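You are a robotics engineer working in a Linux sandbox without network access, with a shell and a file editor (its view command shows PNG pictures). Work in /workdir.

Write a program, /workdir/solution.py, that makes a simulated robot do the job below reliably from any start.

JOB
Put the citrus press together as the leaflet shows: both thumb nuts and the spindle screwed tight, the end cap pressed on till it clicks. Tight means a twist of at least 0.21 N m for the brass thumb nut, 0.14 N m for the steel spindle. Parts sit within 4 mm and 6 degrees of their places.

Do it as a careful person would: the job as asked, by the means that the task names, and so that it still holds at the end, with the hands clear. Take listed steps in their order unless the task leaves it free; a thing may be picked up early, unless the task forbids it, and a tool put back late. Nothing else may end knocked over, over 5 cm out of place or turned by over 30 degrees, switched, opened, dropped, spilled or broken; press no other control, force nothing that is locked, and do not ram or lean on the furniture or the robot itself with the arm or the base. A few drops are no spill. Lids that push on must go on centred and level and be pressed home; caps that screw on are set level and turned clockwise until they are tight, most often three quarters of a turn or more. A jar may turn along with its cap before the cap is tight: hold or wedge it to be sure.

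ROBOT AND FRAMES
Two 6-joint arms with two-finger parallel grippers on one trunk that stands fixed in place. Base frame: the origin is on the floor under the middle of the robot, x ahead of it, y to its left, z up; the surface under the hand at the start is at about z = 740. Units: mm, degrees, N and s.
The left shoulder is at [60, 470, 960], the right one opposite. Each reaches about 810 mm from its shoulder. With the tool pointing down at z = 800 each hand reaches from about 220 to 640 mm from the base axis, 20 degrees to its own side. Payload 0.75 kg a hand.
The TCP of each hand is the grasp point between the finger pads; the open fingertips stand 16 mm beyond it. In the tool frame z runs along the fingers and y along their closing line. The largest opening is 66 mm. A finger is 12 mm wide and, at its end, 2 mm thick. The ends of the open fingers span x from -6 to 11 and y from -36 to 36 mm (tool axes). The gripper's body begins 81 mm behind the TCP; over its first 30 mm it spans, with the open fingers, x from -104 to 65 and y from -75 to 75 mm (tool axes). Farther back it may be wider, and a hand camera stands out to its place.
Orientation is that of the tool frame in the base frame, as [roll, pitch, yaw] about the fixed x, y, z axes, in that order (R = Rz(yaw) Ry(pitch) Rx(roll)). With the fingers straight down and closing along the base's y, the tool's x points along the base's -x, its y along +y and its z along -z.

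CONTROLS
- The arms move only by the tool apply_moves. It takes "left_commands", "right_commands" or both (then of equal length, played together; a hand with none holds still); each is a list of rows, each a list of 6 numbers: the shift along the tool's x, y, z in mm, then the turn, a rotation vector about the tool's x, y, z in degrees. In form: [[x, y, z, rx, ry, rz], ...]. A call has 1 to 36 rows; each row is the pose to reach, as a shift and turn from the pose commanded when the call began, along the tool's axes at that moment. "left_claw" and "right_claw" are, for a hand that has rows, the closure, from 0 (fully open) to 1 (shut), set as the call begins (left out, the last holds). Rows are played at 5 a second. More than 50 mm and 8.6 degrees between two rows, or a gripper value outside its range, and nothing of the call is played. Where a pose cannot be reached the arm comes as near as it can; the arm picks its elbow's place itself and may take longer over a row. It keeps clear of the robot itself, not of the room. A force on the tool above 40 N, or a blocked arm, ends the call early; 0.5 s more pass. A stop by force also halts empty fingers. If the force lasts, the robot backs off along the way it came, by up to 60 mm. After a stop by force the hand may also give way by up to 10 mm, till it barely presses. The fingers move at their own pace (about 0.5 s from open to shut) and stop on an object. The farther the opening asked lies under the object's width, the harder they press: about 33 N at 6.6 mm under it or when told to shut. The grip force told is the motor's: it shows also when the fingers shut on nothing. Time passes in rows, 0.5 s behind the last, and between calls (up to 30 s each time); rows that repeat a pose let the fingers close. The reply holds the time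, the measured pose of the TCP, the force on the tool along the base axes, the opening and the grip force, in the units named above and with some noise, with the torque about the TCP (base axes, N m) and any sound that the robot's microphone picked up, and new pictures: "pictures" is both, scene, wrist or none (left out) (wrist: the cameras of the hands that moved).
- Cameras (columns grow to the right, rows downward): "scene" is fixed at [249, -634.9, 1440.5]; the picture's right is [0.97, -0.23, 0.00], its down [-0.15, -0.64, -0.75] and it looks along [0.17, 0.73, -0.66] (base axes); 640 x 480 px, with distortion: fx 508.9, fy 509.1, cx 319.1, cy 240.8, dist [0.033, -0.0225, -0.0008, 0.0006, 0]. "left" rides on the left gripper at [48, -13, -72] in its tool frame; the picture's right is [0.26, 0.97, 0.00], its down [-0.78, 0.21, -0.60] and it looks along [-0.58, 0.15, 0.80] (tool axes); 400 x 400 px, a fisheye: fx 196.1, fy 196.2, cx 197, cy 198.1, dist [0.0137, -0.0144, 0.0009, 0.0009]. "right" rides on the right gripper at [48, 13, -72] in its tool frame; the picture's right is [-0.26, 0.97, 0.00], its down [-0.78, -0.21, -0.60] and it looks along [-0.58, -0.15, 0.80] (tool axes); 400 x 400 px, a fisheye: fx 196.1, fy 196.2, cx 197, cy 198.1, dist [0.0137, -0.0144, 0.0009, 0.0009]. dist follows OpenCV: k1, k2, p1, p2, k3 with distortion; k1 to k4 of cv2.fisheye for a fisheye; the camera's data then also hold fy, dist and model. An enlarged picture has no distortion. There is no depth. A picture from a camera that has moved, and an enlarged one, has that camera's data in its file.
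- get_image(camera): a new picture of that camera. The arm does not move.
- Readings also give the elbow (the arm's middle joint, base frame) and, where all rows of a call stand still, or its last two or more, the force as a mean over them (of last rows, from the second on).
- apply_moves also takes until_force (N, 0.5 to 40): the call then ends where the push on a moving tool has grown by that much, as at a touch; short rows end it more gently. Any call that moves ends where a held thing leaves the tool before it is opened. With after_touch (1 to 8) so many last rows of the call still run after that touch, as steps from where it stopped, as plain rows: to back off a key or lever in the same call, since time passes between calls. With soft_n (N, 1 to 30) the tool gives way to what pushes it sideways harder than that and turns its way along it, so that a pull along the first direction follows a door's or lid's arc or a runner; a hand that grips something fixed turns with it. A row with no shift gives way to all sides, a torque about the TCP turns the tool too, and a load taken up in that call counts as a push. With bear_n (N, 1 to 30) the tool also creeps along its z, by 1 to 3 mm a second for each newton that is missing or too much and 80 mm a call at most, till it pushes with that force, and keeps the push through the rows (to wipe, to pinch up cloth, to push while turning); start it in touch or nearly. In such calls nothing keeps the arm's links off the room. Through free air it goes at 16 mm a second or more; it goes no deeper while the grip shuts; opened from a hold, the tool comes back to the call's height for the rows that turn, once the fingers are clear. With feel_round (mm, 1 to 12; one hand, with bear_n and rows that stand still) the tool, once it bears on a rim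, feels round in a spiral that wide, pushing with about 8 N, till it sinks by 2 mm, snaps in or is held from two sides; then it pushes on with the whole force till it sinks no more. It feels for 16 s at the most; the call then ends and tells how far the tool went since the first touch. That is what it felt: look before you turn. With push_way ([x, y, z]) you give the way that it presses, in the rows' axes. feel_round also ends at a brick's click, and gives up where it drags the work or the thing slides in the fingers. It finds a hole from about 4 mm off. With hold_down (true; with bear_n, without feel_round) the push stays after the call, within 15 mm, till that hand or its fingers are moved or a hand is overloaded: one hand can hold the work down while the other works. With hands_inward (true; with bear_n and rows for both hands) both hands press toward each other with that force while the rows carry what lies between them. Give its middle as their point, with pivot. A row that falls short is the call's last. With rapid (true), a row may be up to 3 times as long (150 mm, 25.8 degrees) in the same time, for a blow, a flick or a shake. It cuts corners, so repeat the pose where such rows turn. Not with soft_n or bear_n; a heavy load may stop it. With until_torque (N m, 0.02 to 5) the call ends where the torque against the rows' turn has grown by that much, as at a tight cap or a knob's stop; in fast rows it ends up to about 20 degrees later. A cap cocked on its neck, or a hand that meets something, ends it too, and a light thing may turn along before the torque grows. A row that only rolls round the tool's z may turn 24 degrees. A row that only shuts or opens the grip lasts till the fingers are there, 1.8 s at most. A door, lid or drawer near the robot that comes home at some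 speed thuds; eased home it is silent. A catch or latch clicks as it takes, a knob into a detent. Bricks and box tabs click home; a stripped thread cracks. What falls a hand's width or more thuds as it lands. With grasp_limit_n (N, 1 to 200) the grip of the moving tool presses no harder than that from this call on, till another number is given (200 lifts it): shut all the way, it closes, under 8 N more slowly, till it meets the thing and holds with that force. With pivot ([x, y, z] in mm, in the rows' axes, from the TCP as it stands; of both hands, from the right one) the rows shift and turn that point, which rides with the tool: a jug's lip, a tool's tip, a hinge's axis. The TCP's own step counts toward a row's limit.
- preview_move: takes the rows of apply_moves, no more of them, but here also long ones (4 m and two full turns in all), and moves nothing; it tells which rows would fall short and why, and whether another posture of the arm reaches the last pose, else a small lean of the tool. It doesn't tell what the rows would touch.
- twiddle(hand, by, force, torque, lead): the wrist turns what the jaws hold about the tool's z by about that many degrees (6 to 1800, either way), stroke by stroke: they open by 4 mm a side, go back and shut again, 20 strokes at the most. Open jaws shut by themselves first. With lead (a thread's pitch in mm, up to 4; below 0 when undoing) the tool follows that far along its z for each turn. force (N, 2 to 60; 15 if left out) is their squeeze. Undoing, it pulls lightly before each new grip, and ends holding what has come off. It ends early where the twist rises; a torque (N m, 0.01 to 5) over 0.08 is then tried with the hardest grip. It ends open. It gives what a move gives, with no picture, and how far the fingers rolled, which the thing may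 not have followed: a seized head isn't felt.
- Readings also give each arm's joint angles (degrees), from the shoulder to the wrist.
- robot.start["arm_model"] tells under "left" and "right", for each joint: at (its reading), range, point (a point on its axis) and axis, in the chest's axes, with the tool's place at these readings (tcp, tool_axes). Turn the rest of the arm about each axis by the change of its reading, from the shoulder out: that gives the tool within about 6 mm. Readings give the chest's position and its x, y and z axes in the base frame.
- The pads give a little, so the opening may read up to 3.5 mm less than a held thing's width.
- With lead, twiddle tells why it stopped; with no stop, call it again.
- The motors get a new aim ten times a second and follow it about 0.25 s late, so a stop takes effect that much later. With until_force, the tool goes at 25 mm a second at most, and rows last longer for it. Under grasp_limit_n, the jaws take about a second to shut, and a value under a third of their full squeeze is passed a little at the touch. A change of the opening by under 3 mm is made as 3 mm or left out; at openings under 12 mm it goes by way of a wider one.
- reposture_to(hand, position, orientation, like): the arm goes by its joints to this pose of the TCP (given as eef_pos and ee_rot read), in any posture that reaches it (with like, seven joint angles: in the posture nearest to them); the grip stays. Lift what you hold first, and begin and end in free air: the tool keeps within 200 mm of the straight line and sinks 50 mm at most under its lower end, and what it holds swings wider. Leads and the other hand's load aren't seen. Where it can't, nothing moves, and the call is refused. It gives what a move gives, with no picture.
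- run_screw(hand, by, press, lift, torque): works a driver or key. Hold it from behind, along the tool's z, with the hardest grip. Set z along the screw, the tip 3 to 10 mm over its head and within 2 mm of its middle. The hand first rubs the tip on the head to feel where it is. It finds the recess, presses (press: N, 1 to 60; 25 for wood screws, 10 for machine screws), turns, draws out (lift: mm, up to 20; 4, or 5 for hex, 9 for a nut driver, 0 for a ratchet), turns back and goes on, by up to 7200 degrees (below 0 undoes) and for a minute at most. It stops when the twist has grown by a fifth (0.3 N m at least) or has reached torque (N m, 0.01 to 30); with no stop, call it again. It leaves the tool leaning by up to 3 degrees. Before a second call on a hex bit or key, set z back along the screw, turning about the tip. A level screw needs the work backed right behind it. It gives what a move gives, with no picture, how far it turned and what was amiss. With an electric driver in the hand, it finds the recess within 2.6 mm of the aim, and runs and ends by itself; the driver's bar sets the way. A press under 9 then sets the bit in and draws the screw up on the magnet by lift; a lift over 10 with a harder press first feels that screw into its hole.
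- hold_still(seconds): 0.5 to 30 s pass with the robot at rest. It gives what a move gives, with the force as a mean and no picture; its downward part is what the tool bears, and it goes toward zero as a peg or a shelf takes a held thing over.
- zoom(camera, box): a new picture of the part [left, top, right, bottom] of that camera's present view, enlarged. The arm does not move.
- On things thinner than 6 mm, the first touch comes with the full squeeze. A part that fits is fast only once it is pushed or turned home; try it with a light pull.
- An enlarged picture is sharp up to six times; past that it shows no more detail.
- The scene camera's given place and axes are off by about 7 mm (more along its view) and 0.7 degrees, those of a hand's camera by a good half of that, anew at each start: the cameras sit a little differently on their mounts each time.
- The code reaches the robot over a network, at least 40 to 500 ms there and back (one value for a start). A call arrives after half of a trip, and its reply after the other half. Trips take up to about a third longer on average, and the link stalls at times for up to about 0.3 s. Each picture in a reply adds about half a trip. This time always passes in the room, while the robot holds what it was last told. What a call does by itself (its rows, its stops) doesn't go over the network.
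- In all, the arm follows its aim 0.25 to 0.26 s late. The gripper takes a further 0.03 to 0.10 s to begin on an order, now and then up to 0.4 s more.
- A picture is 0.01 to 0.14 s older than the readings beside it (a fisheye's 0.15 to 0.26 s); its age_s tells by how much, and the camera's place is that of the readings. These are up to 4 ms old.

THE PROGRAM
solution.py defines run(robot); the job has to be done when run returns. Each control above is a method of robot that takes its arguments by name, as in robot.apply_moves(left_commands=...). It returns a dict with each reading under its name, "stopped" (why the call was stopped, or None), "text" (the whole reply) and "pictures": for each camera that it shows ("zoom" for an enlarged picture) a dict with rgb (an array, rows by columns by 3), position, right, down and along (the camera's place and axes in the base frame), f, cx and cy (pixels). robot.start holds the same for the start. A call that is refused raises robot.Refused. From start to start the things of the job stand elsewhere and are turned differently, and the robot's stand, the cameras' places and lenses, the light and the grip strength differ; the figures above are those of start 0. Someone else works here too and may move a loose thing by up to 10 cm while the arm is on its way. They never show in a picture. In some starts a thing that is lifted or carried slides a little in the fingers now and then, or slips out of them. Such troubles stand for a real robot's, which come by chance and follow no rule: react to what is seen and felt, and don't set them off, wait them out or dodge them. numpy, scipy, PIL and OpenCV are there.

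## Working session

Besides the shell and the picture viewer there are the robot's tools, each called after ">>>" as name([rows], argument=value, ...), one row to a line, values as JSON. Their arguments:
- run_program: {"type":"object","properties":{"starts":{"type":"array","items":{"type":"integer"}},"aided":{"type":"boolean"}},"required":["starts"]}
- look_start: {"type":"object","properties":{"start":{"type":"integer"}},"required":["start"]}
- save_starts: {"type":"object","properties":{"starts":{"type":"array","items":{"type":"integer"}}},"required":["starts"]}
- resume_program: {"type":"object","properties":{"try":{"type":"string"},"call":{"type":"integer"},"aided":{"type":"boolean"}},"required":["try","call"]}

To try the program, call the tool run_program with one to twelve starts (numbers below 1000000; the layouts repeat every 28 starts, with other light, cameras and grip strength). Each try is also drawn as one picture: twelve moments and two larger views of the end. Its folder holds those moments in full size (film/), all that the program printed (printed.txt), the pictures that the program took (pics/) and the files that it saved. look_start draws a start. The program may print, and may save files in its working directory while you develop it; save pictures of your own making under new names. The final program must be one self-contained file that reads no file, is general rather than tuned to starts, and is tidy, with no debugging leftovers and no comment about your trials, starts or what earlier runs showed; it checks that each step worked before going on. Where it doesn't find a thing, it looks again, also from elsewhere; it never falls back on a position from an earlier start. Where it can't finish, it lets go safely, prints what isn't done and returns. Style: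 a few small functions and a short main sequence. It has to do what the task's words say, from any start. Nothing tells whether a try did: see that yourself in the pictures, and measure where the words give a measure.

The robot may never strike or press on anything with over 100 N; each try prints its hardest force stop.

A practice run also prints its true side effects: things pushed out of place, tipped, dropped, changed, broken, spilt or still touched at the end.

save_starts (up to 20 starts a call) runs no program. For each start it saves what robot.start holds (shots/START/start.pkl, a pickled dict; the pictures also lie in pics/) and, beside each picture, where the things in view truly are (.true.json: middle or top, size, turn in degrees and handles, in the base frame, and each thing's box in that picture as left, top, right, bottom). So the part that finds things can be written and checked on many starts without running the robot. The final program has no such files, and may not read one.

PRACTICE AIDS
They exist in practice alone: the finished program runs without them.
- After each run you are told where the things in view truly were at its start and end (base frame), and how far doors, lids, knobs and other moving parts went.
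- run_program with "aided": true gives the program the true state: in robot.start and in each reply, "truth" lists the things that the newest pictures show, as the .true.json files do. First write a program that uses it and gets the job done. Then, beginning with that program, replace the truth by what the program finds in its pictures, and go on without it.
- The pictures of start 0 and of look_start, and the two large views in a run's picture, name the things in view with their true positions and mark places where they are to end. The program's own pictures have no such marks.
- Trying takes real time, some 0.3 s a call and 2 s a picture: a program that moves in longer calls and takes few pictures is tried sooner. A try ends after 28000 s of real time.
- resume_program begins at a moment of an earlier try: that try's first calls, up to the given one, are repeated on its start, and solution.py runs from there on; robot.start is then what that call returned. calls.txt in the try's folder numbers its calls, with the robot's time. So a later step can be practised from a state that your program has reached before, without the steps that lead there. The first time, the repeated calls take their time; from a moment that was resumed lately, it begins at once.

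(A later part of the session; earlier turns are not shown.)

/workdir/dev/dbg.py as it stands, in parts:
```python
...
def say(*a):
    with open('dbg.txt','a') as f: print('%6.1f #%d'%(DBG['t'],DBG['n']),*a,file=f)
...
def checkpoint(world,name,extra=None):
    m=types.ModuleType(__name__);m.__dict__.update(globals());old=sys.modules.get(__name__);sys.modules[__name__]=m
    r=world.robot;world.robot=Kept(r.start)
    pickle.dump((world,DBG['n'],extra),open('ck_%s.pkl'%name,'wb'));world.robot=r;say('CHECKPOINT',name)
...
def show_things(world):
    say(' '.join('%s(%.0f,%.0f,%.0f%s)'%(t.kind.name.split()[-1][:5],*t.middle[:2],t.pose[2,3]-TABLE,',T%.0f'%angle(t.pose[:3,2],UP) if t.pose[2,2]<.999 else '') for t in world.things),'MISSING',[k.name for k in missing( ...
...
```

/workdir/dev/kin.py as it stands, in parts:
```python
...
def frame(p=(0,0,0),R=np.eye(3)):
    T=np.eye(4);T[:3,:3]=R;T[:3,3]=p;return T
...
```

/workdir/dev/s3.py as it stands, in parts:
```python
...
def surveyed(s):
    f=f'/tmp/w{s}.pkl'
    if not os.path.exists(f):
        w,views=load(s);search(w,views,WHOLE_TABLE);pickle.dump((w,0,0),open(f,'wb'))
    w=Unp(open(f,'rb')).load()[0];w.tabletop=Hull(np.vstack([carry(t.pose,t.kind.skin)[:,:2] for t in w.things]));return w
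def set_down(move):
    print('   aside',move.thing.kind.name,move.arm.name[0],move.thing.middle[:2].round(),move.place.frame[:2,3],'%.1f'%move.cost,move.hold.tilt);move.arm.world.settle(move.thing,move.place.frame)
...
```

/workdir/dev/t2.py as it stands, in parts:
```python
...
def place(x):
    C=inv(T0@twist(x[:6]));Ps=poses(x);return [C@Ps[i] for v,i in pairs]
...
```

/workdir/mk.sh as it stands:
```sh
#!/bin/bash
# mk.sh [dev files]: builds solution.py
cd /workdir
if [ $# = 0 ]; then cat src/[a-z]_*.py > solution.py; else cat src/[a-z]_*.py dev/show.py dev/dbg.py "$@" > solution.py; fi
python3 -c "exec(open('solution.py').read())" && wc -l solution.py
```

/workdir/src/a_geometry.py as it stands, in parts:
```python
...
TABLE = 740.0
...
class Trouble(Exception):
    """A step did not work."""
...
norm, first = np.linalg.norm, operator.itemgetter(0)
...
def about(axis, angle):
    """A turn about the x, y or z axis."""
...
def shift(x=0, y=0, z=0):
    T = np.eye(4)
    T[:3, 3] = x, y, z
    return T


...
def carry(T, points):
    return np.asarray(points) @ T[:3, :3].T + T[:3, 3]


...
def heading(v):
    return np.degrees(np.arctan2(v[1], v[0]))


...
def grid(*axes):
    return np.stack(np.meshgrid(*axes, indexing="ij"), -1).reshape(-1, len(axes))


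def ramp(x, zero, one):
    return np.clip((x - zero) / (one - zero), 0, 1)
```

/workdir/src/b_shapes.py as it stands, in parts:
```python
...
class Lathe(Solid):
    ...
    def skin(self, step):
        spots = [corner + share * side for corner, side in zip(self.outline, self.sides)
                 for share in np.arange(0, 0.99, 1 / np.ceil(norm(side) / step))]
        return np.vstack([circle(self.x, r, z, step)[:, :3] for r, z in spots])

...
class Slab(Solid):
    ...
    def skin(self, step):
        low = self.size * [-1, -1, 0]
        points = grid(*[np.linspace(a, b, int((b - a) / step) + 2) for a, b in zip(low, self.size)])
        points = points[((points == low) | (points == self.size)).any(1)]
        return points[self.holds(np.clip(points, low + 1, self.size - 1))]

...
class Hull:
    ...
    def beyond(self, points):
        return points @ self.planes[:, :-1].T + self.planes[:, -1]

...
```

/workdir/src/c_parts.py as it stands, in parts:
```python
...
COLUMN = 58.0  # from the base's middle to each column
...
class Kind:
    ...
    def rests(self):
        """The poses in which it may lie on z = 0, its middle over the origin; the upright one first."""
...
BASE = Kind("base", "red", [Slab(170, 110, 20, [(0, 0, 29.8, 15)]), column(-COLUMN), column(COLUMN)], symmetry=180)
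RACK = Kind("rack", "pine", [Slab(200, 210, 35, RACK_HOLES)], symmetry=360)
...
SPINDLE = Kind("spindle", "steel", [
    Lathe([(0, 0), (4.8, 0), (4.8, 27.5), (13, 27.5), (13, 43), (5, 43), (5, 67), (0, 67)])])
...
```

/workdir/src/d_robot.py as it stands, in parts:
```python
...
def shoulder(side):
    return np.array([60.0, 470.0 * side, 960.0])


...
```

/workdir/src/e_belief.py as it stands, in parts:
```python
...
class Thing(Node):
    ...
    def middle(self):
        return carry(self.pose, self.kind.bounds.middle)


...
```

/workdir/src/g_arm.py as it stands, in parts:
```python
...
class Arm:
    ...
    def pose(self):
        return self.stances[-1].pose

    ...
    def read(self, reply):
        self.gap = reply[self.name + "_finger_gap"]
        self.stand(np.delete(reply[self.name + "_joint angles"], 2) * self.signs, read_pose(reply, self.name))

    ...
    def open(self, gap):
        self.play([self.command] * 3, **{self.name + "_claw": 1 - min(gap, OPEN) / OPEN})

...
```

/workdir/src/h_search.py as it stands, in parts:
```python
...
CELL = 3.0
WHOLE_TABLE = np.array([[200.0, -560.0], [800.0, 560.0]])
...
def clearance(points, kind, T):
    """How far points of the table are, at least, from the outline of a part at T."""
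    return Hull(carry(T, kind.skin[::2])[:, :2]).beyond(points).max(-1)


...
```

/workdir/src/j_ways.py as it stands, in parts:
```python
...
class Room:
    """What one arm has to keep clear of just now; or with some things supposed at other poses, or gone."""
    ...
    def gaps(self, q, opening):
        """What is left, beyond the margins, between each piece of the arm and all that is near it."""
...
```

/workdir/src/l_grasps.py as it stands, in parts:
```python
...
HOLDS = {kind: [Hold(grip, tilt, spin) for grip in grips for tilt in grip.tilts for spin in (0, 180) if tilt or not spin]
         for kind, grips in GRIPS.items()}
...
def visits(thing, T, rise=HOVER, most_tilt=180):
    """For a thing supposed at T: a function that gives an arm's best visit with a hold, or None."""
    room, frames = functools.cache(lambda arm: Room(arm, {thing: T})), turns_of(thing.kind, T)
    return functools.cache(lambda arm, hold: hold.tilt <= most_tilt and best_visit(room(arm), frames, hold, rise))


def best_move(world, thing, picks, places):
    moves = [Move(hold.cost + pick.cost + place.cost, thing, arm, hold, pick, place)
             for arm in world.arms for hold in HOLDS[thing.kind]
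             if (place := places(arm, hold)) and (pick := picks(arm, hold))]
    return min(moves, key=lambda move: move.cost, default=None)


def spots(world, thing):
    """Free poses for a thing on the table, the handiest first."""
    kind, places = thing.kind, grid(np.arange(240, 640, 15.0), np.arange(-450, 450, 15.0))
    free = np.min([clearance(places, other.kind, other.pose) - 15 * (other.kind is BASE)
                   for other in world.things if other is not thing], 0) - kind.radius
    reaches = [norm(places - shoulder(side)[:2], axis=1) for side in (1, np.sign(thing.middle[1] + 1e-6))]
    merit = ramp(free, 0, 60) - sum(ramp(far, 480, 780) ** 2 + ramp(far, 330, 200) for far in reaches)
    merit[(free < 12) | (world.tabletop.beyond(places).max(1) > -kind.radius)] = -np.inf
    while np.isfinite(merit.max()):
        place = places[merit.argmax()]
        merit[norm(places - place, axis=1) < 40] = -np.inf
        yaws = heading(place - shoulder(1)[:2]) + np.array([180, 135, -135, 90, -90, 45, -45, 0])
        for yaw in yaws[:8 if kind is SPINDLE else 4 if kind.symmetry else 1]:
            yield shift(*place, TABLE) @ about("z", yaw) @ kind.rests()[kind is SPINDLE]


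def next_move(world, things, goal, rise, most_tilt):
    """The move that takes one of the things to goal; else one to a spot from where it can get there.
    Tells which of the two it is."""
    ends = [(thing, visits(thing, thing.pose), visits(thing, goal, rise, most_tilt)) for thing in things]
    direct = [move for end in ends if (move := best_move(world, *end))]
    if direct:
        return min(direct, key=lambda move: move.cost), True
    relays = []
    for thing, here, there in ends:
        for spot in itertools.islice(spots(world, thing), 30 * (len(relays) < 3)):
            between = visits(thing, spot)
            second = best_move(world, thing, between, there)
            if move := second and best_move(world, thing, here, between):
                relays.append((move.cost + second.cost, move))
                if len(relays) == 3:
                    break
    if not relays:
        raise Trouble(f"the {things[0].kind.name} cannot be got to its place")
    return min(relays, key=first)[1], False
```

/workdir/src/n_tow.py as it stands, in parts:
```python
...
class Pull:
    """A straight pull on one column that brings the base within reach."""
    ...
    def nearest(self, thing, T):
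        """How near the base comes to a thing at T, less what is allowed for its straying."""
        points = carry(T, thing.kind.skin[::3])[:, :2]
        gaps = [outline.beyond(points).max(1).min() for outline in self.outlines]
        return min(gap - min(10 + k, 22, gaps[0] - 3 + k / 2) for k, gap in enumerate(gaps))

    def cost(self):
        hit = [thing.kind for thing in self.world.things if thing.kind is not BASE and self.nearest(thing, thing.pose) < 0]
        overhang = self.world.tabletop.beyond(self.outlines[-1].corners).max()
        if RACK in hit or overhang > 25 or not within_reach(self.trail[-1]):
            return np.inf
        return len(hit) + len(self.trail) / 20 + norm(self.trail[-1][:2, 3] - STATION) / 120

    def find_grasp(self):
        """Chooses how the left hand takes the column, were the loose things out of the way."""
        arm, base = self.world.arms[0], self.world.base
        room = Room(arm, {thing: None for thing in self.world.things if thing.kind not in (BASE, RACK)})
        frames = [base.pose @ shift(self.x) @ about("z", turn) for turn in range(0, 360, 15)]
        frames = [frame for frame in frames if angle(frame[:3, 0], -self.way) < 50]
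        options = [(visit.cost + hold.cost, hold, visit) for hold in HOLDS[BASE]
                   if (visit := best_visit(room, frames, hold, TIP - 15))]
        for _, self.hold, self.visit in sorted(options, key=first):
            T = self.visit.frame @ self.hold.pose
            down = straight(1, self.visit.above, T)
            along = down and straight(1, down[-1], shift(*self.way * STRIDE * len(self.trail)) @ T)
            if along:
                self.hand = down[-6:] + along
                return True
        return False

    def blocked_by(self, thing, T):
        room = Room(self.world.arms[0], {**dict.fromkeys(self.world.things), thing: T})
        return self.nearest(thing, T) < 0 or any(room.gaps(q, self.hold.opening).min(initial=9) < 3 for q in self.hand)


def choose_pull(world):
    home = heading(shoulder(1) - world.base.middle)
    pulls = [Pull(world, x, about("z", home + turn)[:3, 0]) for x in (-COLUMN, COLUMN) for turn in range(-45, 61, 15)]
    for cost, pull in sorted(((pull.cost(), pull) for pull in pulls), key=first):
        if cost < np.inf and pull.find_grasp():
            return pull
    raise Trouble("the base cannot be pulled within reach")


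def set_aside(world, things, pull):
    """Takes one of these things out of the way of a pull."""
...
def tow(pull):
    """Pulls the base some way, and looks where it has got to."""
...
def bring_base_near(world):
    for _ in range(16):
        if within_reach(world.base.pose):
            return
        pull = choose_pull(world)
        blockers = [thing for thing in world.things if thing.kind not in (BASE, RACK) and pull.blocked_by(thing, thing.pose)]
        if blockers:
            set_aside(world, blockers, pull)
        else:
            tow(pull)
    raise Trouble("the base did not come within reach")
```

```bash
cd /workdir; cat dev/dbg.py dev/x2.py dev/s3.py dev/s1.py dev/show.py dev/lib.py
```

```text
import pickle,time,os,sys,base64,zlib,traceback
np.set_printoptions(precision=2,suppress=True,linewidth=200)
DBG={'t':0,'n':0,'truth':[],'log':[],'pics':True,'t0':time.time()}
def say(*a):
    with open('dbg.txt','a') as f: print('%6.1f #%d'%(DBG['t'],DBG['n']),*a,file=f)
_call=World.call
def call(self,control,**k):
    before=[(a.command.copy(),a.reading.copy()) for a in self.arms]
    r=_call(self,control,**k);DBG['n']+=1;DBG['t']=r['time_s'];DBG['r']=r
    DBG['log'].append((control,k,before,{x:y for x,y in r.items() if x not in('pictures','truth')},DBG['n']))
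    if r['stopped']: say(control,'STOPPED',r['stopped'])
    if r.get('sound') or 'ound' in r['text']: say('SOUND',[l for l in r['text'].split('\n') if 'ound' in l])
    return r
World.call=call
_zoom=Arm.zoom
def zoom(self,points):
    v=_zoom(self,points)
    if v: DBG['n']+=1;v.n=DBG['n'];DBG['view']=v
    return v
Arm.zoom=zoom
_fit=fit
def fit(*a):
    s=_fit(*a);DBG['seen']=s;return s
_refine=World.refine
def refine(self,view,thing,*a):
    ok=_refine(self,view,thing,*a);s=DBG['seen']
    note=s and '%s%s %.2f n%d s%.1f'%('' if ok else 'X ',thing.kind.name.split()[-1],s.found,s.count,s.surprise)
    if s and 'notes' in DBG: DBG['notes'].append(note)
    elif thing.kind is BASE:
        say('  cal',view.camera.arm.name[0],view.n,note)
        if DBG['pics']: cv2.imwrite('v%04d.jpg'%view.n,label(overlay(view,[thing]),'#%d'%view.n)[...,::-1])
    return ok
World.refine=refine
_examine=World.examine
def examine(self,arm,centre,radius):
    DBG['notes']=[];DBG['view']=None;r=_examine(self,arm,centre,radius);v=DBG['view']
    say('  look',arm.name[0],'r%d'%radius,'; '.join(DBG.pop('notes')))
    if v and DBG['pics']:
        im=overlay(v,list(r),others=self.things,robot=DBG.get('robot',False));label(im,'#%d %s'%(v.n,arm.name[0]));cv2.imwrite('v%04d.jpg'%v.n,im[...,::-1],[1,92])
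    return r
World.examine=examine
import types
def checkpoint(world,name,extra=None):
    m=types.ModuleType(__name__);m.__dict__.update(globals());old=sys.modules.get(__name__);sys.modules[__name__]=m
    r=world.robot;world.robot=Kept(r.start)
    pickle.dump((world,DBG['n'],extra),open('ck_%s.pkl'%name,'wb'));world.robot=r;say('CHECKPOINT',name)
class Kept:
    def __init__(s,start): s.start=start
class Unp(pickle.Unpickler):
    def find_class(s,m,n): return globals()[n] if m in('<run_path>','__main__') else super().find_class(m,n)
class Resumed:
    def __init__(s,robot,start): s.robot=robot;s.start=start
    def __getattr__(s,k): return getattr(s.robot,k)
def restore(robot,path):
    world,n,extra=Unp(open(path,'rb')).load()
    if robot: world.robot=Resumed(robot,world.robot.start)
    DBG['n']=n;return world
Kind.__reduce__=lambda s:(kind_named,(s.name,))
def kind_named(n): return [k for k in LOOSE+[BASE] if k.name==n][0]
View.__getstate__=lambda s:{k:v for k,v in s.__dict__.items() if k not in('ridges','outlook')}
def show_things(world):
    say(' '.join('%s(%.0f,%.0f,%.0f%s)'%(t.kind.name.split()[-1][:5],*t.middle[:2],t.pose[2,3]-TABLE,',T%.0f'%angle(t.pose[:3,2],UP) if t.pose[2,2]<.999 else '') for t in world.things),'MISSING',[k.name for k in missing(world)])
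def finish():
    pickle.dump(DBG['log'],open('log.pkl','wb'));say('real %.0f s cpu %.0f s'%(time.time()-DBG['t0'],time.process_time()))
_follow=Arm.follow
def follow(self,path,touching=False):
    _follow(self,path,touching)
    if len(path)>14 and DBG.get('moves',True): say('    follow',self.name[0],len(path),'to',path[-1].round(),'dq',(self.joints-path[-1]).round(1))
Arm.follow=follow
_go=Arm.go
def go(self,*poses,**k):
    A=self.pose;_go(self,*poses,**k)
    if DBG.get('moves',True):
        F=np.array(DBG['r'][self.name+'_ft_force'])
        say('    go',self.name[0],'by',(poses[-1][:3,3]-A[:3,3]).round(1),'err',(self.pose[:3,3]-poses[-1][:3,3]).round(1),'%.2f'%norm(twist(self.pose,poses[-1])[3:]),'F',F.round(),'T' if k.get('touching') else '')
Arm.go=go
STEPS = [(DISH, 0, 15,[20]), (BEAKER, 0, 18,[29]), (SLEEVE, -COLUMN, 20,[235,206.5]), (SLEEVE, COLUMN, 20,[235,206.5]), (BRACKET, 0, 105,[235,206.5]), (CONE, 0, 93.5,[108]), (SIEVE, 0, 115.5,[122.5]), (REAMER, 0, 125.5,[131.5]), (SPRING, -COLUMN, 113,[235,206.5]),(SPRING, COLUMN, 113,[235,206.5]), (PLATE, 0, 168,[235,206.5]), (BRIDGE, 0, 206.5,[235])]
def rep(thing,goal,m): say(m,thing.kind.name,'offset',np.array(offset(thing,goal)),(inv(goal)@thing.pose)[:3,3])
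def wiggle(arm,goal,radius):
    poses=[]
    for k in range(1,25):
        a=k*np.pi/4;r=radius*min(k/12,1,(24-k)/3)
        poses.append(tool_for(arm,goal@shift(r*np.cos(a),r*np.sin(a))@about('z',r*np.sin(a*0.37)*bool(arm.held.kind.symmetry))))
    arm.go(*poses,step=8,touching=True)
def fetch(world,k,goal,rise,most=180):
    while True:
        move,final=next_move(world,[t for t in world.things if t.kind is k and t.parent is not world.base],goal,rise,most)
        say('MOVE',k.name,move.arm.name,'final' if final else move.place.frame[:3,3],'cost %.1f tilt %d'%(move.cost,move.hold.tilt))
        if final: break
        set_down(move);stand_by(move.arm)
    pick(move);say('held gap',move.arm.gap)
    travel(move.arm,move.place.above);return move
def gate(arm,at,g,z,top):
    thing=arm.held
    arm.go(tool_for(arm,at(g+7)),step=12 if g<235 else 20,touching=not top)
    for attempt in range(4):
        watch(arm,at(g));align(arm,at(g+4),.6);rep(thing,at(g),'before gate')
        deep=max(g-7,z-2)
        arm.go(tool_for(arm,at(deep)),step=3,touching=True);rep(thing,at(g),'after gate')
        if offset(thing,at(g))[1]>-2.5:
            wiggle(arm,at(deep),2+attempt/2);rep(thing,at(g),'after WIGGLE')
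        watch(arm,at(g));rep(thing,at(g),'seen')
        if offset(thing,at(g))[1]<-2.5: return
        arm.go(raised(arm.pose,5),step=3,touching=True)
    raise Trouble('blocked')
def step(world,k,x,z,gates):
    base=world.base;at=lambda h:base.pose@shift(x,0,h);rise=max(260-z,50)
    move=fetch(world,k,at(z),rise);arm,thing=move.arm,move.thing
    for g in gates: gate(arm,at,g,z,g==gates[0])
    if offset(thing,at(z))[1]>12: arm.go(tool_for(arm,at(z+6)),step=12,touching=True)
    arm.go(tool_for(arm,at(z-3)),step=3,touching=True);watch(arm,at(z));rep(thing,at(z),'seat')
    world.belief.attach(thing, world.base, spread(1, 1.5))
    back_off(arm,move.hold.opening,rise);stand_by(arm)
    world.belief.loosen(base,spread((1,1,0),(0,0,.5)))
    for a in world.arms: world.examine(a,base.middle,130)
    for a in world.arms: world.examine(a,thing.middle,thing.kind.bounds.radius+10)
    rep(thing,at(z),'DONE');say('base',base.pose[:3,3],heading(base.pose[:2,0]))
def run(robot):
    world=World(robot)
    try:
        survey(world);show_things(world);checkpoint(world,'survey')
        for i,s in enumerate(STEPS): step(world,*s);checkpoint(world,str(i))
    except Exception: say(traceback.format_exc())
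    finish()
# offline: plans the tow and all moves on the surveyed layouts
exec(open('/workdir/dev/s1.py').read().split("if __name__")[0])
def surveyed(s):
    f=f'/tmp/w{s}.pkl'
    if not os.path.exists(f):
        w,views=load(s);search(w,views,WHOLE_TABLE);pickle.dump((w,0,0),open(f,'wb'))
    w=Unp(open(f,'rb')).load()[0];w.tabletop=Hull(np.vstack([carry(t.pose,t.kind.skin)[:,:2] for t in w.things]));return w
def set_down(move):
    print('   aside',move.thing.kind.name,move.arm.name[0],move.thing.middle[:2].round(),move.place.frame[:2,3],'%.1f'%move.cost,move.hold.tilt);move.arm.world.settle(move.thing,move.place.frame)
def tow(p):
    T=p.trail[min(len(p.trail)-1,13)];print('   tow',p.x,round(heading(p.way)),len(p.trail),p.hold.tilt,p.visit.above.round(),'->',T[:2,3].round(),round(heading(T[:2,0])));p.world.settle(p.world.base,T)
STEPS = [(DISH, 0, 15), (BEAKER, 0, 18), (SLEEVE, -COLUMN, 20), (SLEEVE, COLUMN, 20), (BRACKET, 0, 105), (CONE, 0, 93.5), (SIEVE, 0, 115.5), (REAMER, 0, 125.5), (SPRING, -COLUMN, 113),(SPRING, COLUMN, 113), (PLATE, 0, 168), (BRIDGE, 0, 206.5), (NUT, -COLUMN, 220.5),(NUT, COLUMN, 220.5),(SPINDLE,0,215), (WHEEL, 0, 236),(CAP,0,248)]
if __name__=='__main__':
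  for s in map(int,sys.argv[1:]):
    w=surveyed(s);t0=time.time();print('==',s,w.base.middle.round())
    try:
        bring_base_near(w);print('   %.0f s'%(time.time()-t0));out=[]
        for k,x,z in STEPS:
            goal=w.base.pose@shift(x,0,z)
            while True:
                m,final=next_move(w,[t for t in w.things if t.kind is k and t.parent is not w.base],goal,max(260-z,50),0 if k is NUT else 180)
                out.append('%s%s:%s%d(%.1f)'%('' if final else '>',k.name.split()[-1][:4],m.arm.name[0],m.hold.tilt,m.cost))
                if final: break
                w.settle(m.thing,m.place.frame)
            w.settle(m.thing,goal@shift(z=-22*(k is SPINDLE)));w.belief.attach(m.thing,w.base,spread(1,1))
    except Trouble as e: print('TROUBLE',e)
    print(' '.join(out),'%.0f s'%(time.time()-t0),flush=True)
exec(open('/workdir/dev/lib.py').read())
View.__getstate__=lambda s:{k:v for k,v in s.__dict__.items() if k not in('ridges','outlook')}
def load(s,run='014'):
    w,n,views=Unp(open(glob.glob(f'/workdir/runs/{run}_start{s}/ck_views.pkl')[0],'rb')).load()
    for v in views: v.colours={}
    return w,views
def report(w,s):
    T=truth(s);out=[]
    for k,P in T:
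        d=[norm(t.middle[:2]-P[:2,3]) for t in w.things if t.kind is k]
        if not d or min(d)>6: out.append('%s %s'%(k.name,'MISSING' if not d else 'off %.0f'%min(d)))
    return out
def ortho(w,views,z=10,res=1.0):
    xs,ys=np.arange(800,200,-res),np.arange(560,-560,-res);cells=grid(xs,ys,[TABLE+z]);im=np.zeros((len(cells),3));best=np.zeros(len(cells))
    for v in views:
        px=v.project(carry(inv(v.camera.pose),cells));x,y=np.clip(px+.5,0,v.size-1).astype(int).T;ok=v.shows(px)&(v.outlook[y//8,x//8]>0)
        q=unit(v.camera.pose[:3,3]-cells)[:,2]*ok;m=q>best;im[m]=v.image[y[m],x[m]];best[m]=q[m]
    im=np.uint8(im.reshape(len(xs),len(ys),3)).copy()
    for t in w.things:
        u=np.int32([(560-t.middle[1])/res,(800-t.middle[0])/res]);H=Hull(carry(t.pose,t.kind.skin[:, :]*[1,1,1])[:,:2]);P=H.corners[ConvexHull(H.corners).vertices]
        cv2.polylines(im,[np.int32(np.c_[560-P[:,1],800-P[:,0]]/res)],True,(0,255,0));cv2.putText(im,t.kind.name.split()[-1][:5],tuple(u+[8,-8]),0,.4,(0,0,255),1)
    return im
if __name__=='__main__':
  for s in map(int,sys.argv[1:]):
    w,views=load(s);t0=time.time();search(w,views,WHOLE_TABLE)
    print(s,len(views),'%.0f s'%(time.time()-t0),[k.name for k in missing(w)],report(w,s),[(t.kind.name,t.middle.round(),round(angle(t.pose[:3,2],UP))) for t in w.things if t.kind in(SPINDLE,CAP,RACK) or t.pose[2,2]<.99 or t.pose[2,3]>TABLE+2],flush=True)
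    cv2.imwrite(f'/tmp/o{s}.png',ortho(w,views)[...,::-1])
def overlay(view,things,scale=1,robot=False,others=None,col=(0,255,0),im=None):
    if im is None: im=cv2.resize(np.uint8(np.clip(view.image,0,255)),None,fx=scale,fy=scale,interpolation=cv2.INTER_CUBIC)
    C=inv(view.camera.pose)
    for t in things:
        E=view.edges_of(t.kind,C@t.pose,[o for o in (others or things) if o is not t],3)
        for a in view.project(carry(C@t.pose,E[:,:3])): im[int((a[1]+.5)*scale),int((a[0]+.5)*scale)]=col
    if robot:
        for T,h in view.robot_pieces():
            on=abs(h.beyond(h.corners))<.01
            for i,j in itertools.combinations(range(len(h.corners)),2):
                if (on[i]&on[j]).sum()>=2:
                    P=carry(C@T,segment(h.corners[i],h.corners[j],1.)[:,:3]);u=view.project(P[P[:,2]>5])
                    for a in u[view.shows(u)]: im[int((a[1]+.5)*scale),int((a[0]+.5)*scale)]=(0,255,255)
    return im
def sheet(ims,cols,out,cell=None):
    if cell: ims=[cv2.resize(i,None,fx=cell/max(i.shape[:2]),fy=cell/max(i.shape[:2]),interpolation=cv2.INTER_AREA) if max(i.shape[:2])!=cell else i for i in ims]
    h=max(i.shape[0] for i in ims);w=max(i.shape[1] for i in ims);R=(len(ims)+cols-1)//cols
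    S=np.zeros((h*R,w*cols,3),np.uint8)
    for k,i in enumerate(ims): S[k//cols*h:k//cols*h+i.shape[0],k%cols*w:k%cols*w+i.shape[1]]=i
    cv2.imwrite(out,S[...,::-1])
def label(im,text,y=16):
    cv2.putText(im,text,(4,y),0,.5,(0,0,0),3);cv2.putText(im,text,(4,y),0,.5,(255,255,255),1);return im
import glob,pickle,time,sys,os
exec(''.join(open(f).read() for f in sorted(glob.glob('/workdir/src/[a-y]_*.py'))))
exec(open('/workdir/dev/show.py').read())
np.set_printoptions(precision=2,suppress=True,linewidth=200)
class Fake:
    def __init__(s,start): s.start=start
NAMES={'press base':BASE,'black drip dish':DISH,'juice beaker':BEAKER,'wide red bracket':BRACKET,'juice cone':CONE,'brass pip sieve':SIEVE,'ribbed reamer':REAMER,'black sleeve':SLEEVE,'return spring':SPRING,'domed press plate':PLATE,'narrow red bridge':BRIDGE,'black handwheel':WHEEL,'brass thumb nut':NUT,'steel spindle':SPINDLE}
def truth(s):
    import json
    T={}
    for c in ['scene','left','right']:
        for t in json.load(open(f'/workdir/shots/{s%28}/pics/000_{c}.true.json'))['things']: T[(t['name'],tuple(t['centre']))]=t
    return [(NAMES[t['name']],shift(*t['centre'][:2],t['foot_top_z'][0])@about('z',t['yaw'])) for t in T.values() if t['name'] in NAMES]
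exec(open('/workdir/dev/dbg.py').read().split('import types')[1].split('def show_things')[0].split('def checkpoint')[0]+'class Kept'+open('/workdir/dev/dbg.py').read().split('class Kept')[1].split('def show_things')[0]);DBG={}
```

```bash
cd /workdir; sed -i 's/^    try:\n        bring_base_near/XX/' dev/s3.py; python3 - <<'E'
s=open('/workdir/dev/s3.py').read()
s=s.replace("print('==',s,w.base.middle.round())","print('==',s,w.base.middle.round());out=[]")
open('/workdir/dev/s3.py','w').write(s)
E
cat > dev/s4.py <<'E'
exec(open('/workdir/dev/s3.py').read().split("if __name__=='__main__':\n  for s in map(int,sys.argv[1:]):\n    w=surveyed")[0])
s=int(sys.argv[1]);w=surveyed(s)
print([(t.kind.name.split()[-1],t.middle[:2].round()) for t in w.things])
p=choose_pull(w);print(p.x,heading(p.way),len(p.trail),p.hold.tilt,p.cost())
B=[t for t in w.things if t.kind not in (BASE,RACK) and p.blocked_by(t,t.pose)]
print([(t.kind.name,round(p.nearest(t,t.pose))) for t in B])
print('empty',min(Room(w.arms[0],dict.fromkeys(w.things)).gaps(q,p.hold.opening).min() for q in p.hand))
for t in B:
    S=list(spots(w,t));F=[x for x in S if not p.blocked_by(t,x)];print(t.kind.name,len(S),len(F),[x[:2,3].round() for x in F[:6]])
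    here=visits(t,t.pose);print('  here',[(a.name[0],h.tilt) for a in w.arms for h in HOLDS[t.kind] if here(a,h)])
E
python3 dev/s4.py 3; python3 dev/s4.py 10; ls /tmp/o*.png /tmp/w*.pkl
```

```text
[('base', array([603., 124.])), ('sleeve', array([386.,  65.])), ('bridge', array([349., 309.])), ('nut', array([716., 258.])), ('bracket', array([534., 370.])), ('rack', array([ 559., -121.])), ('cap', array([374., 170.])), ('handwheel', array([442., 205.])), ('dish', array([659., 445.])), ('reamer', array([ 332., -204.])), ('cone', array([329., -68.])), ('nut', array([608., 329.])), ('plate', array([443., 348.])), ('beaker', array([749., 404.])), ('sleeve', array([ 419., -229.])), ('sieve', array([372., -88.])), ('spring', array([450.,  86.])), ('spring', array([644.,  11.])), ('spindle', array([455.,  22.]))]
58.0 132.50526849622395 22 60 5.699678297464251
[('bracket', -56), ('handwheel', -65), ('press plate', -40)]
empty 33.69179972220684
bracket 0 0 []
  here [('l', 0), ('l', 25), ('l', 25), ('l', 33), ('l', 33), ('l', 25), ('l', 25), ('l', 33), ('l', 33)]
handwheel 13 7 [array([345.,  15.]), array([345., 120.]), array([390., 120.]), array([390.,   0.]), array([615., 390.]), array([ 390., -165.])]
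  here [('l', 0), ('l', 25), ('l', 25), ('l', 35), ('l', 35)]
press plate 0 0 []
  here [('l', 0), ('l', 25), ('l', 25)]
[('base', array([561.,  54.])), ('bridge', array([290., 281.])), ('sleeve', array([ 657., -193.])), ('bracket', array([476., 229.])), ('sleeve', array([ 399., -105.])), ('handwheel', array([ 321., -138.])), ('dish', array([585., 286.])), ('cap', array([361.,  97.])), ('rack', array([ 506., -269.])), ('nut', array([ 525., -130.])), ('cone', array([ 597., -115.])), ('reamer', array([298.,  -5.])), ('nut', array([417.,  64.])), ('spring', array([ 322., -360.])), ('beaker', array([586., 183.])), ('plate', array([395., 268.])), ('spindle', array([ 301., -276.])), ('sieve', array([467., -85.])), ('spring', array([411.,  -1.]))]
58.0 170.26113768913345 23 72 4.451947861918801
[('bridge', 22), ('sleeve', 152), ('bracket', 1), ('sleeve', 96), ('handwheel', 126), ('drip dish', 129), ('end cap', -77), ('thumb nut', 94), ('juice cone', 59), ('reamer', 9), ('thumb nut', -77), ('spring', 363), ('beaker', 28), ('press plate', 27), ('spindle', 280), ('pip sieve', 49), ('spring', -6)]
empty -31.92360272468966
bridge 0 0 []
  here [('l', 0), ('l', 25), ('l', 25)]
sleeve 38 0 []
  here [('r', 35), ('r', 35), ('r', 55), ('r', 55), ('r', 62), ('r', 62)]
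bracket 0 0 []
  here [('l', 0), ('l', 25), ('l', 25), ('l', 33), ('l', 33), ('l', 25), ('l', 25), ('l', 33), ('l', 33)]
sleeve 39 0 []
  here [('l', 35), ('l', 35), ('l', 55), ('l', 55), ('l', 62), ('l', 62), ('r', 0), ('r', 35), ('r', 35), ('r', 55), ('r', 55), ('r', 62), ('r', 62)]
handwheel 17 0 []
  here [('l', 25), ('l', 25), ('l', 35), ('l', 35), ('r', 0), ('r', 25), ('r', 25), ('r', 35), ('r', 35)]
drip dish 14 0 []
  here [('l', 0), ('l', 25), ('l', 25), ('l', 35), ('l', 35), ('l', 45), ('l', 45)]
end cap 42 0 []
  here [('l', 0), ('l', 25), ('l', 25), ('l', 35), ('l', 35), ('l', 50), ('r', 25), ('r', 25), ('r', 35), ('r', 35), ('r', 50)]
thumb nut 31 0 []
  here [('r', 0), ('r', 25), ('r', 25), ('r', 38)]
juice cone 13 0 []
  here [('r', 25), ('r', 25), ('r', 35), ('r', 35), ('r', 45), ('r', 45)]
reamer 25 0 []
  here [('l', 0), ('l', 25), ('l', 25), ('l', 35), ('l', 35), ('l', 45), ('l', 45), ('r', 0), ('r', 25), ('r', 25), ('r', 35), ('r', 35), ('r', 45), ('r', 45)]
thumb nut 30 0 []
  here [('l', 0), ('l', 25), ('l', 25), ('l', 38), ('l', 38), ('r', 25), ('r', 25), ('r', 38), ('r', 38)]
spring 39 0 []
  here [('r', 0), ('r', 35), ('r', 35), ('r', 55), ('r', 55)]
beaker 14 0 []
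  here [('l', 25), ('l', 25), ('l', 35), ('l', 35), ('l', 50), ('l', 50)]
press plate 0 0 []
  here [('l', 0), ('l', 25), ('l', 25)]
spindle 256 0 []
  here [('r', 0), ('r', 25), ('r', 25), ('r', 40), ('r', 40), ('r', 55), ('r', 55)]
pip sieve 15 0 []
  here [('l', 35), ('r', 0), ('r', 25), ('r', 25), ('r', 35), ('r', 35)]
spring 40 0 []
  here [('l', 0), ('l', 35), ('l', 35), ('l', 55), ('l', 55), ('r', 0), ('r', 35), ('r', 35), ('r', 55), ('r', 55)]
/tmp/o10.png
/tmp/o11.png
/tmp/o17.png
/tmp/o19.png
/tmp/o3.png
/tmp/o4.png
/tmp/o5.png
/tmp/o8.png
/tmp/w10.pkl
/tmp/w3.pkl
```

```bash
cd /workdir; cat mont.py; python3 mont.py /tmp/m.png 2 0.7 /tmp/o3.png /tmp/o10.png /tmp/o4.png /tmp/o11.png /tmp/o17.png /tmp/o19.png
```

```text
import sys
from PIL import Image
def mont(files,out,cols=2,scale=1.0):
    ims=[Image.open(f).convert('RGB') for f in files]
    ims=[i.resize((int(i.width*scale),int(i.height*scale)),Image.LANCZOS) for i in ims]
    w=max(i.width for i in ims);h=max(i.height for i in ims)
    rows=(len(ims)+cols-1)//cols
    M=Image.new('RGB',(w*cols,h*rows))
    for k,i in enumerate(ims): M.paste(i,((k%cols)*w,(k//cols)*h))
    M.save(out)
if __name__=='__main__':
    mont(sys.argv[4:],sys.argv[1],int(sys.argv[2]),float(sys.argv[3]))
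```

View /tmp/m.png

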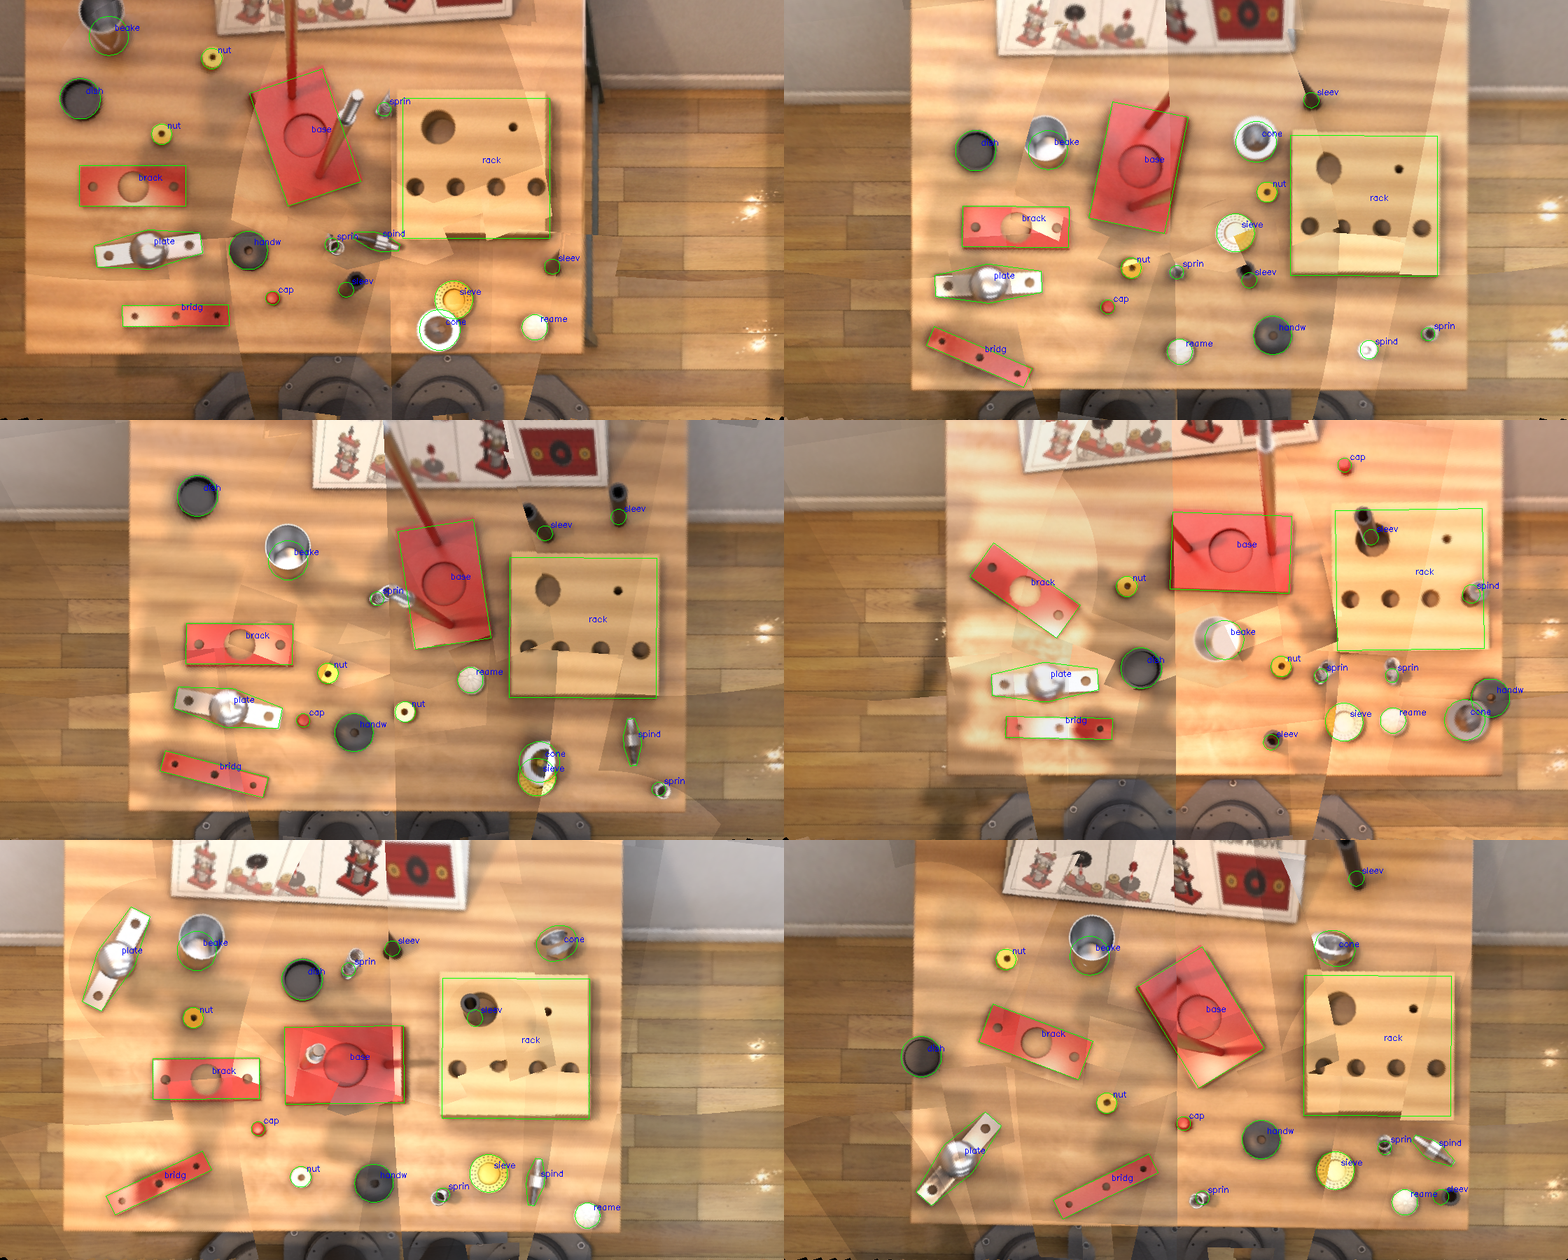

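```bash
cd /workdir; python3 - <<'E'
import re
p='/workdir/src/l_grasps.py';s=open(p).read()
a=s.index('def spots(');b=s.index('def next_move(')
s=s[:a]+'''def spots(world, thing, kept_free=()):
    """Free poses for a thing on the table, outside the outlines to be kept free; the handiest first."""
    kind, axes = thing.kind, [np.arange(a, b, CELL) for a, b in WHOLE_TABLE.T]
    cells, places = grid(*axes), grid(np.arange(240, 690, 15.0), np.arange(-450, 460, 15.0))
    room = np.min([clearance(cells, other.kind, other.pose) - 15 * (other.kind is BASE)
                   for other in world.things if other is not thing] + [hull.beyond(cells).max(1) for hull in kept_free], 0)
    room = np.where(world.tabletop.beyond(cells).max(1) < 8, room, 0).reshape(len(axes[0]), -1)
    reaches = [norm(places - shoulder(side)[:2], axis=1) for side in (1, np.sign(thing.middle[1] + 1e-6))]
    awkward, rest, options = sum(ramp(far, 480, 780) ** 2 + ramp(far, 330, 200) for far in reaches), kind.rests()[kind is SPINDLE], []
    for yaw in np.arange(0, kind.symmetry or 1, 15) if rest[2, 2] > 0.99 else np.arange(0, 360, 45):
        under = (places[:, None] + carry(about("z", yaw) @ rest, kind.skin[::5])[:, :2] - WHOLE_TABLE[0]) / CELL
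        free = room[tuple(np.clip(under.round().astype(int), 0, np.subtract(room.shape, 1)).T)].min(0)
        merit = np.where(free > 12, ramp(free, 0, 60) - awkward, -np.inf)
        while np.isfinite(merit.max()):
            options.append((merit.max(), shift(*places[merit.argmax()], TABLE) @ about("z", yaw) @ rest))
            merit[norm(places - places[merit.argmax()], axis=1) < 40] = -np.inf
    return [T for _, T in sorted(options, key=first, reverse=True)]


'''+s[b:]
s=s.replace("for spot in itertools.islice(spots(world, thing), 30 * (len(relays) < 3)):","for spot in spots(world, thing)[:40 * (len(relays) < 3)]:")
open(p,'w').write(s)
p='/workdir/src/n_tow.py';s=open(p).read()
s=s.replace("return len(hit) + len(self.trail) / 20","return sum(3 if kind.symmetry else 1 for kind in hit) + len(self.trail) / 20")
s=s.replace('''            if along:
                self.hand''','''            if along and all(bare.gaps(q, self.hold.opening).min() > 3 for q in along):
                self.hand''')
s=s.replace('''        frames = [base.pose @ shift(self.x)''','''        bare = Room(arm, {thing: None for thing in self.world.things if thing.kind is not RACK})
        frames = [base.pose @ shift(self.x)''')
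a=s.index('def choose_pull');b=s.index('def tow(')
s=s[:a]+'''def set_aside(things, pull):
    """A move that takes one of these things out of the way of a pull, if there is one."""
    for thing in sorted(things, key=lambda thing: (not thing.kind.symmetry, -thing.middle[2])):
        here = visits(thing, thing.pose)
        free = (spot for spot in spots(pull.world, thing, pull.outlines[::3]) if not pull.blocked_by(thing, spot))
        for spot in itertools.islice(free, 12):
            if move := best_move(pull.world, thing, here, visits(thing, spot)):
                return move
        if thing.kind.symmetry:
            break
    return None


def choose_pull(world):
    """The best pull, and the move that has to come before it, if any."""
    home = heading(shoulder(1) - world.base.middle)
    pulls = [Pull(world, x, about("z", home + turn)[:3, 0]) for x in (-COLUMN, COLUMN) for turn in range(-40, 61, 10)]
    for cost, pull in sorted(((pull.cost(), pull) for pull in pulls), key=first):
        if cost < np.inf and pull.find_grasp():
            blockers = [thing for thing in world.things if thing.kind not in (BASE, RACK) and pull.blocked_by(thing, thing.pose)]
            move = set_aside(blockers, pull)
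            if move or not blockers:
                return pull, move
    raise Trouble("the base cannot be pulled within reach")


'''+s[b:]
a=s.index('        pull = choose_pull(world)')
s=s[:a]+'''        pull, move = choose_pull(world)
        if move:
            set_down(move)
        else:
            tow(pull)
    raise Trouble("the base did not come within reach")


'''
open(p,'w').write(s)
E
(python3 dev/s3.py 3 4 5 8 > /tmp/a.txt 2>&1 &) ; timeout 560 python3 dev/s3.py 10 11 17 19; cat /tmp/a.txt
```

```text
== 10 [561.  54. 858.]
   aside press plate l [395. 268.] [345. -60.] 5.5 25
   aside bracket l [476. 229.] [435. 270.] 3.4 0
   aside end cap l [361.  97.] [255. 150.] 2.4 0
   aside thumb nut l [417.  64.] [270.  60.] 1.9 0
   tow 58.0 150 21 60 [-31.  22.  87. 115. -38. -98.] -> [445. 110.] 161
   tow -58.0 147 7 60 [-26.  22.  86. 114. -50. -91.] -> [394. 139.] 164
   22 s
TROUBLE the drip dish cannot be got to its place
 24 s
== 11 [611. -78. 857.]
TROUBLE the base cannot be pulled within reach
 0 s
== 17 [479.  68. 857.]
   aside bracket l [459. 265.] [450. 345.] 3.6 0
   aside end cap l [387. 191.] [270. 210.] 2.4 0
   tow -58.0 136 11 60 [ -55.   22.   86. -122.  -26.  112.] -> [426. 134.] 70
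   8 s
TROUBLE the juice cone cannot be got to its place
dish:l45(5.7) beak:l50(4.0) slee:r62(3.3) >slee:r55(3.8) slee:l62(3.1) brac:l33(5.8) 72 s
== 19 [546. -35. 857.]
   aside bridge l [305. 100.] [435. 315.] 2.3 0
   aside bracket l [512. 200.] [540. 225.] 4.1 0
   aside end cap r [395. -11.] [ 270. -135.] 3.2 0
   aside thumb nut l [424.  99.] [270.  30.] 1.7 0
   tow 58.0 144 31 60 [ -46.   41.   54. -149.  -30.  143.] -> [464.  20.] 63
   tow -58.0 122 16 60 [ -63.   26.   80. -120.  -36.  105.] -> [418. 110.] 33
   22 s
dish:l45(5.8) beak:l50(4.7) slee:r55(3.1) >slee:r55(3.4) slee:l55(3.6) brac:l33(5.7) >cone:r45(7.9) cone:l0(3.6) >siev:r0(1.3) siev:l45(6.0) >ream:r0(1.3) ream:l0(4.0) spri:l0(2.2) >spri:r0(0.6) spri:l35(2.4) plat:l0(2.3) brid:l0(1.8) nut:l0(1.7) >nut:l25(2.7) nut:l0(1.9) >spin:r90(3.3) spin:r55(3.1) hand:l35(3.9) cap:r50(4.0) 109 s
== 3 [603. 124. 858.]
   aside sleeve l [386.  65.] [315.  15.] 0.8 0
   aside spring l [450.  86.] [510. 255.] 1.0 0
   aside spindle l [455.  22.] [633.5 255. ] 6.0 90
   aside end cap l [374. 170.] [330. 180.] 2.1 0
   aside handwheel l [442. 205.] [615. 390.] 3.5 0
   tow 58.0 178 23 60 [ -24.   33.   68.  143.  -25. -137.] -> [480. 116.] 34
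   aside end cap l [330. 180.] [405. 255.] 2.2 0
   tow 58.0 180 11 72 [-31.  11. 111.  36. -17. -31.] -> [391. 104.] 50
   25 s
TROUBLE the drip dish cannot be got to its place
 26 s
== 4 [565. -75. 858.]
   aside press plate l [389. 234.] [285. -60.] 4.4 0
   aside bracket l [480. 218.] [615. 240.] 5.2 25
   aside beaker l [599. 149.] [285. 105.] 2.3 25
   aside spring l [545.  21.] [510. 315.] 2.3 35
   aside end cap l [371. 127.] [330. 165.] 2.2 0
   aside thumb nut l [438.  92.] [345. 120.] 1.8 0
   tow -58.0 103 38 60 [ -56.   40.   55. -146.  -31.  140.] -> [533.  22.] -22
   tow -58.0 107 24 60 [ -37.   19.   91.  116.  -29. -103.] -> [484. 128.] -43
   aside spring l [510. 315.] [435. 315.] 0.7 0
   tow 58.0 121 10 50 [-24.  44.  44. -49.  83. -99.] -> [433. 200.] -36
   21 s
dish:l45(6.1) beak:l50(4.4) >slee:r35(1.8) slee:l62(3.0) >slee:r35(1.9) slee:l55(3.3) brac:l33(6.1) cone:l45(7.0) >siev:r25(2.7) siev:l45(5.2) ream:l45(4.8) spri:l0(1.7) >spri:r0(0.6) spri:l35(2.4) plat:l0(3.5) brid:l25(3.3) nut:l0(1.4) nut:l0(3.0) >spin:r90(3.0) spin:l40(3.2) hand:l0(2.2) cap:l0(3.0) 79 s
== 5 [480. -46. 857.]
   aside press plate l [392. 190.] [ 285. -135.] 5.4 25
   aside bracket l [520. 143.] [525. 180.] 4.6 0
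   aside thumb nut l [379.  28.] [555. 255.] 2.2 0
   tow 58.0 119 22 60 [ -55.   22.   86. -121.  -28.  109.] -> [428.  69.] 104
   tow -58.0 133 9 60 [ -63.   23.   85. -115.  -44.   95.] -> [385. 130.] 93
   10 s
TROUBLE the bridge cannot be got to its place
dish:l45(5.6) >beak:r35(3.3) beak:l50(4.3) slee:r55(3.1) >slee:r55(3.5) slee:l55(3.4) brac:l33(5.7) >cone:r25(2.9) cone:l45(5.6) siev:l45(5.2) >ream:r0(1.2) ream:l45(4.5) spri:r35(2.3) spri:l55(3.9) plat:l25(4.9) 66 s
```

```bash
cd /workdir; cat /tmp/a.txt | tail -8; python3 - <<'E'
p='/workdir/dev/x2.py';s=open(p).read()
s=s.replace("checkpoint(world,'survey')\n","checkpoint(world,'survey')\n        bring_base_near(world);show_things(world);checkpoint(world,'towed')\n")
s=s.replace("def run(robot):","""_sd=set_down
def set_down(move):
    say('SET DOWN',move.thing.kind.name,move.arm.name,move.thing.middle,'->',move.place.frame[:3,3],move.hold.tilt);_sd(move)
_tow=tow
def tow(p):
    say('TOW',p.x,heading(p.way),len(p.trail),p.hold.tilt,'from',p.world.base.pose[:2,3],heading(p.world.base.pose[:2,0]),'expect',p.trail[min(len(p.trail)-1,13)][:2,3],heading(p.trail[min(len(p.trail)-1,13)][:2,0]));_tow(p);say('TOWED',p.world.base.pose[:2,3],heading(p.world.base.pose[:2,0]))
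def run(robot):""")
open(p,'w').write(s)
E
./mk.sh dev/x2.py
```

```text
   aside end cap l [364.  45.] [540. 195.] 3.0 0
   aside thumb nut l [337. -11.] [240. 105.] 2.2 0
   aside handwheel l [270.  28.] [615. 135.] 4.6 35
   tow -58.0 141 16 60 [ -61.   34.   66. -126.  -39.  113.] -> [390.  78.] 67
   tow -58.0 140 3 60 [ -70.   13.  100. -110.  -42.   88.] -> [379.  89.] 62
   15 s
TROUBLE the drip dish cannot be got to its place
 16 s
1806 solution.py
```

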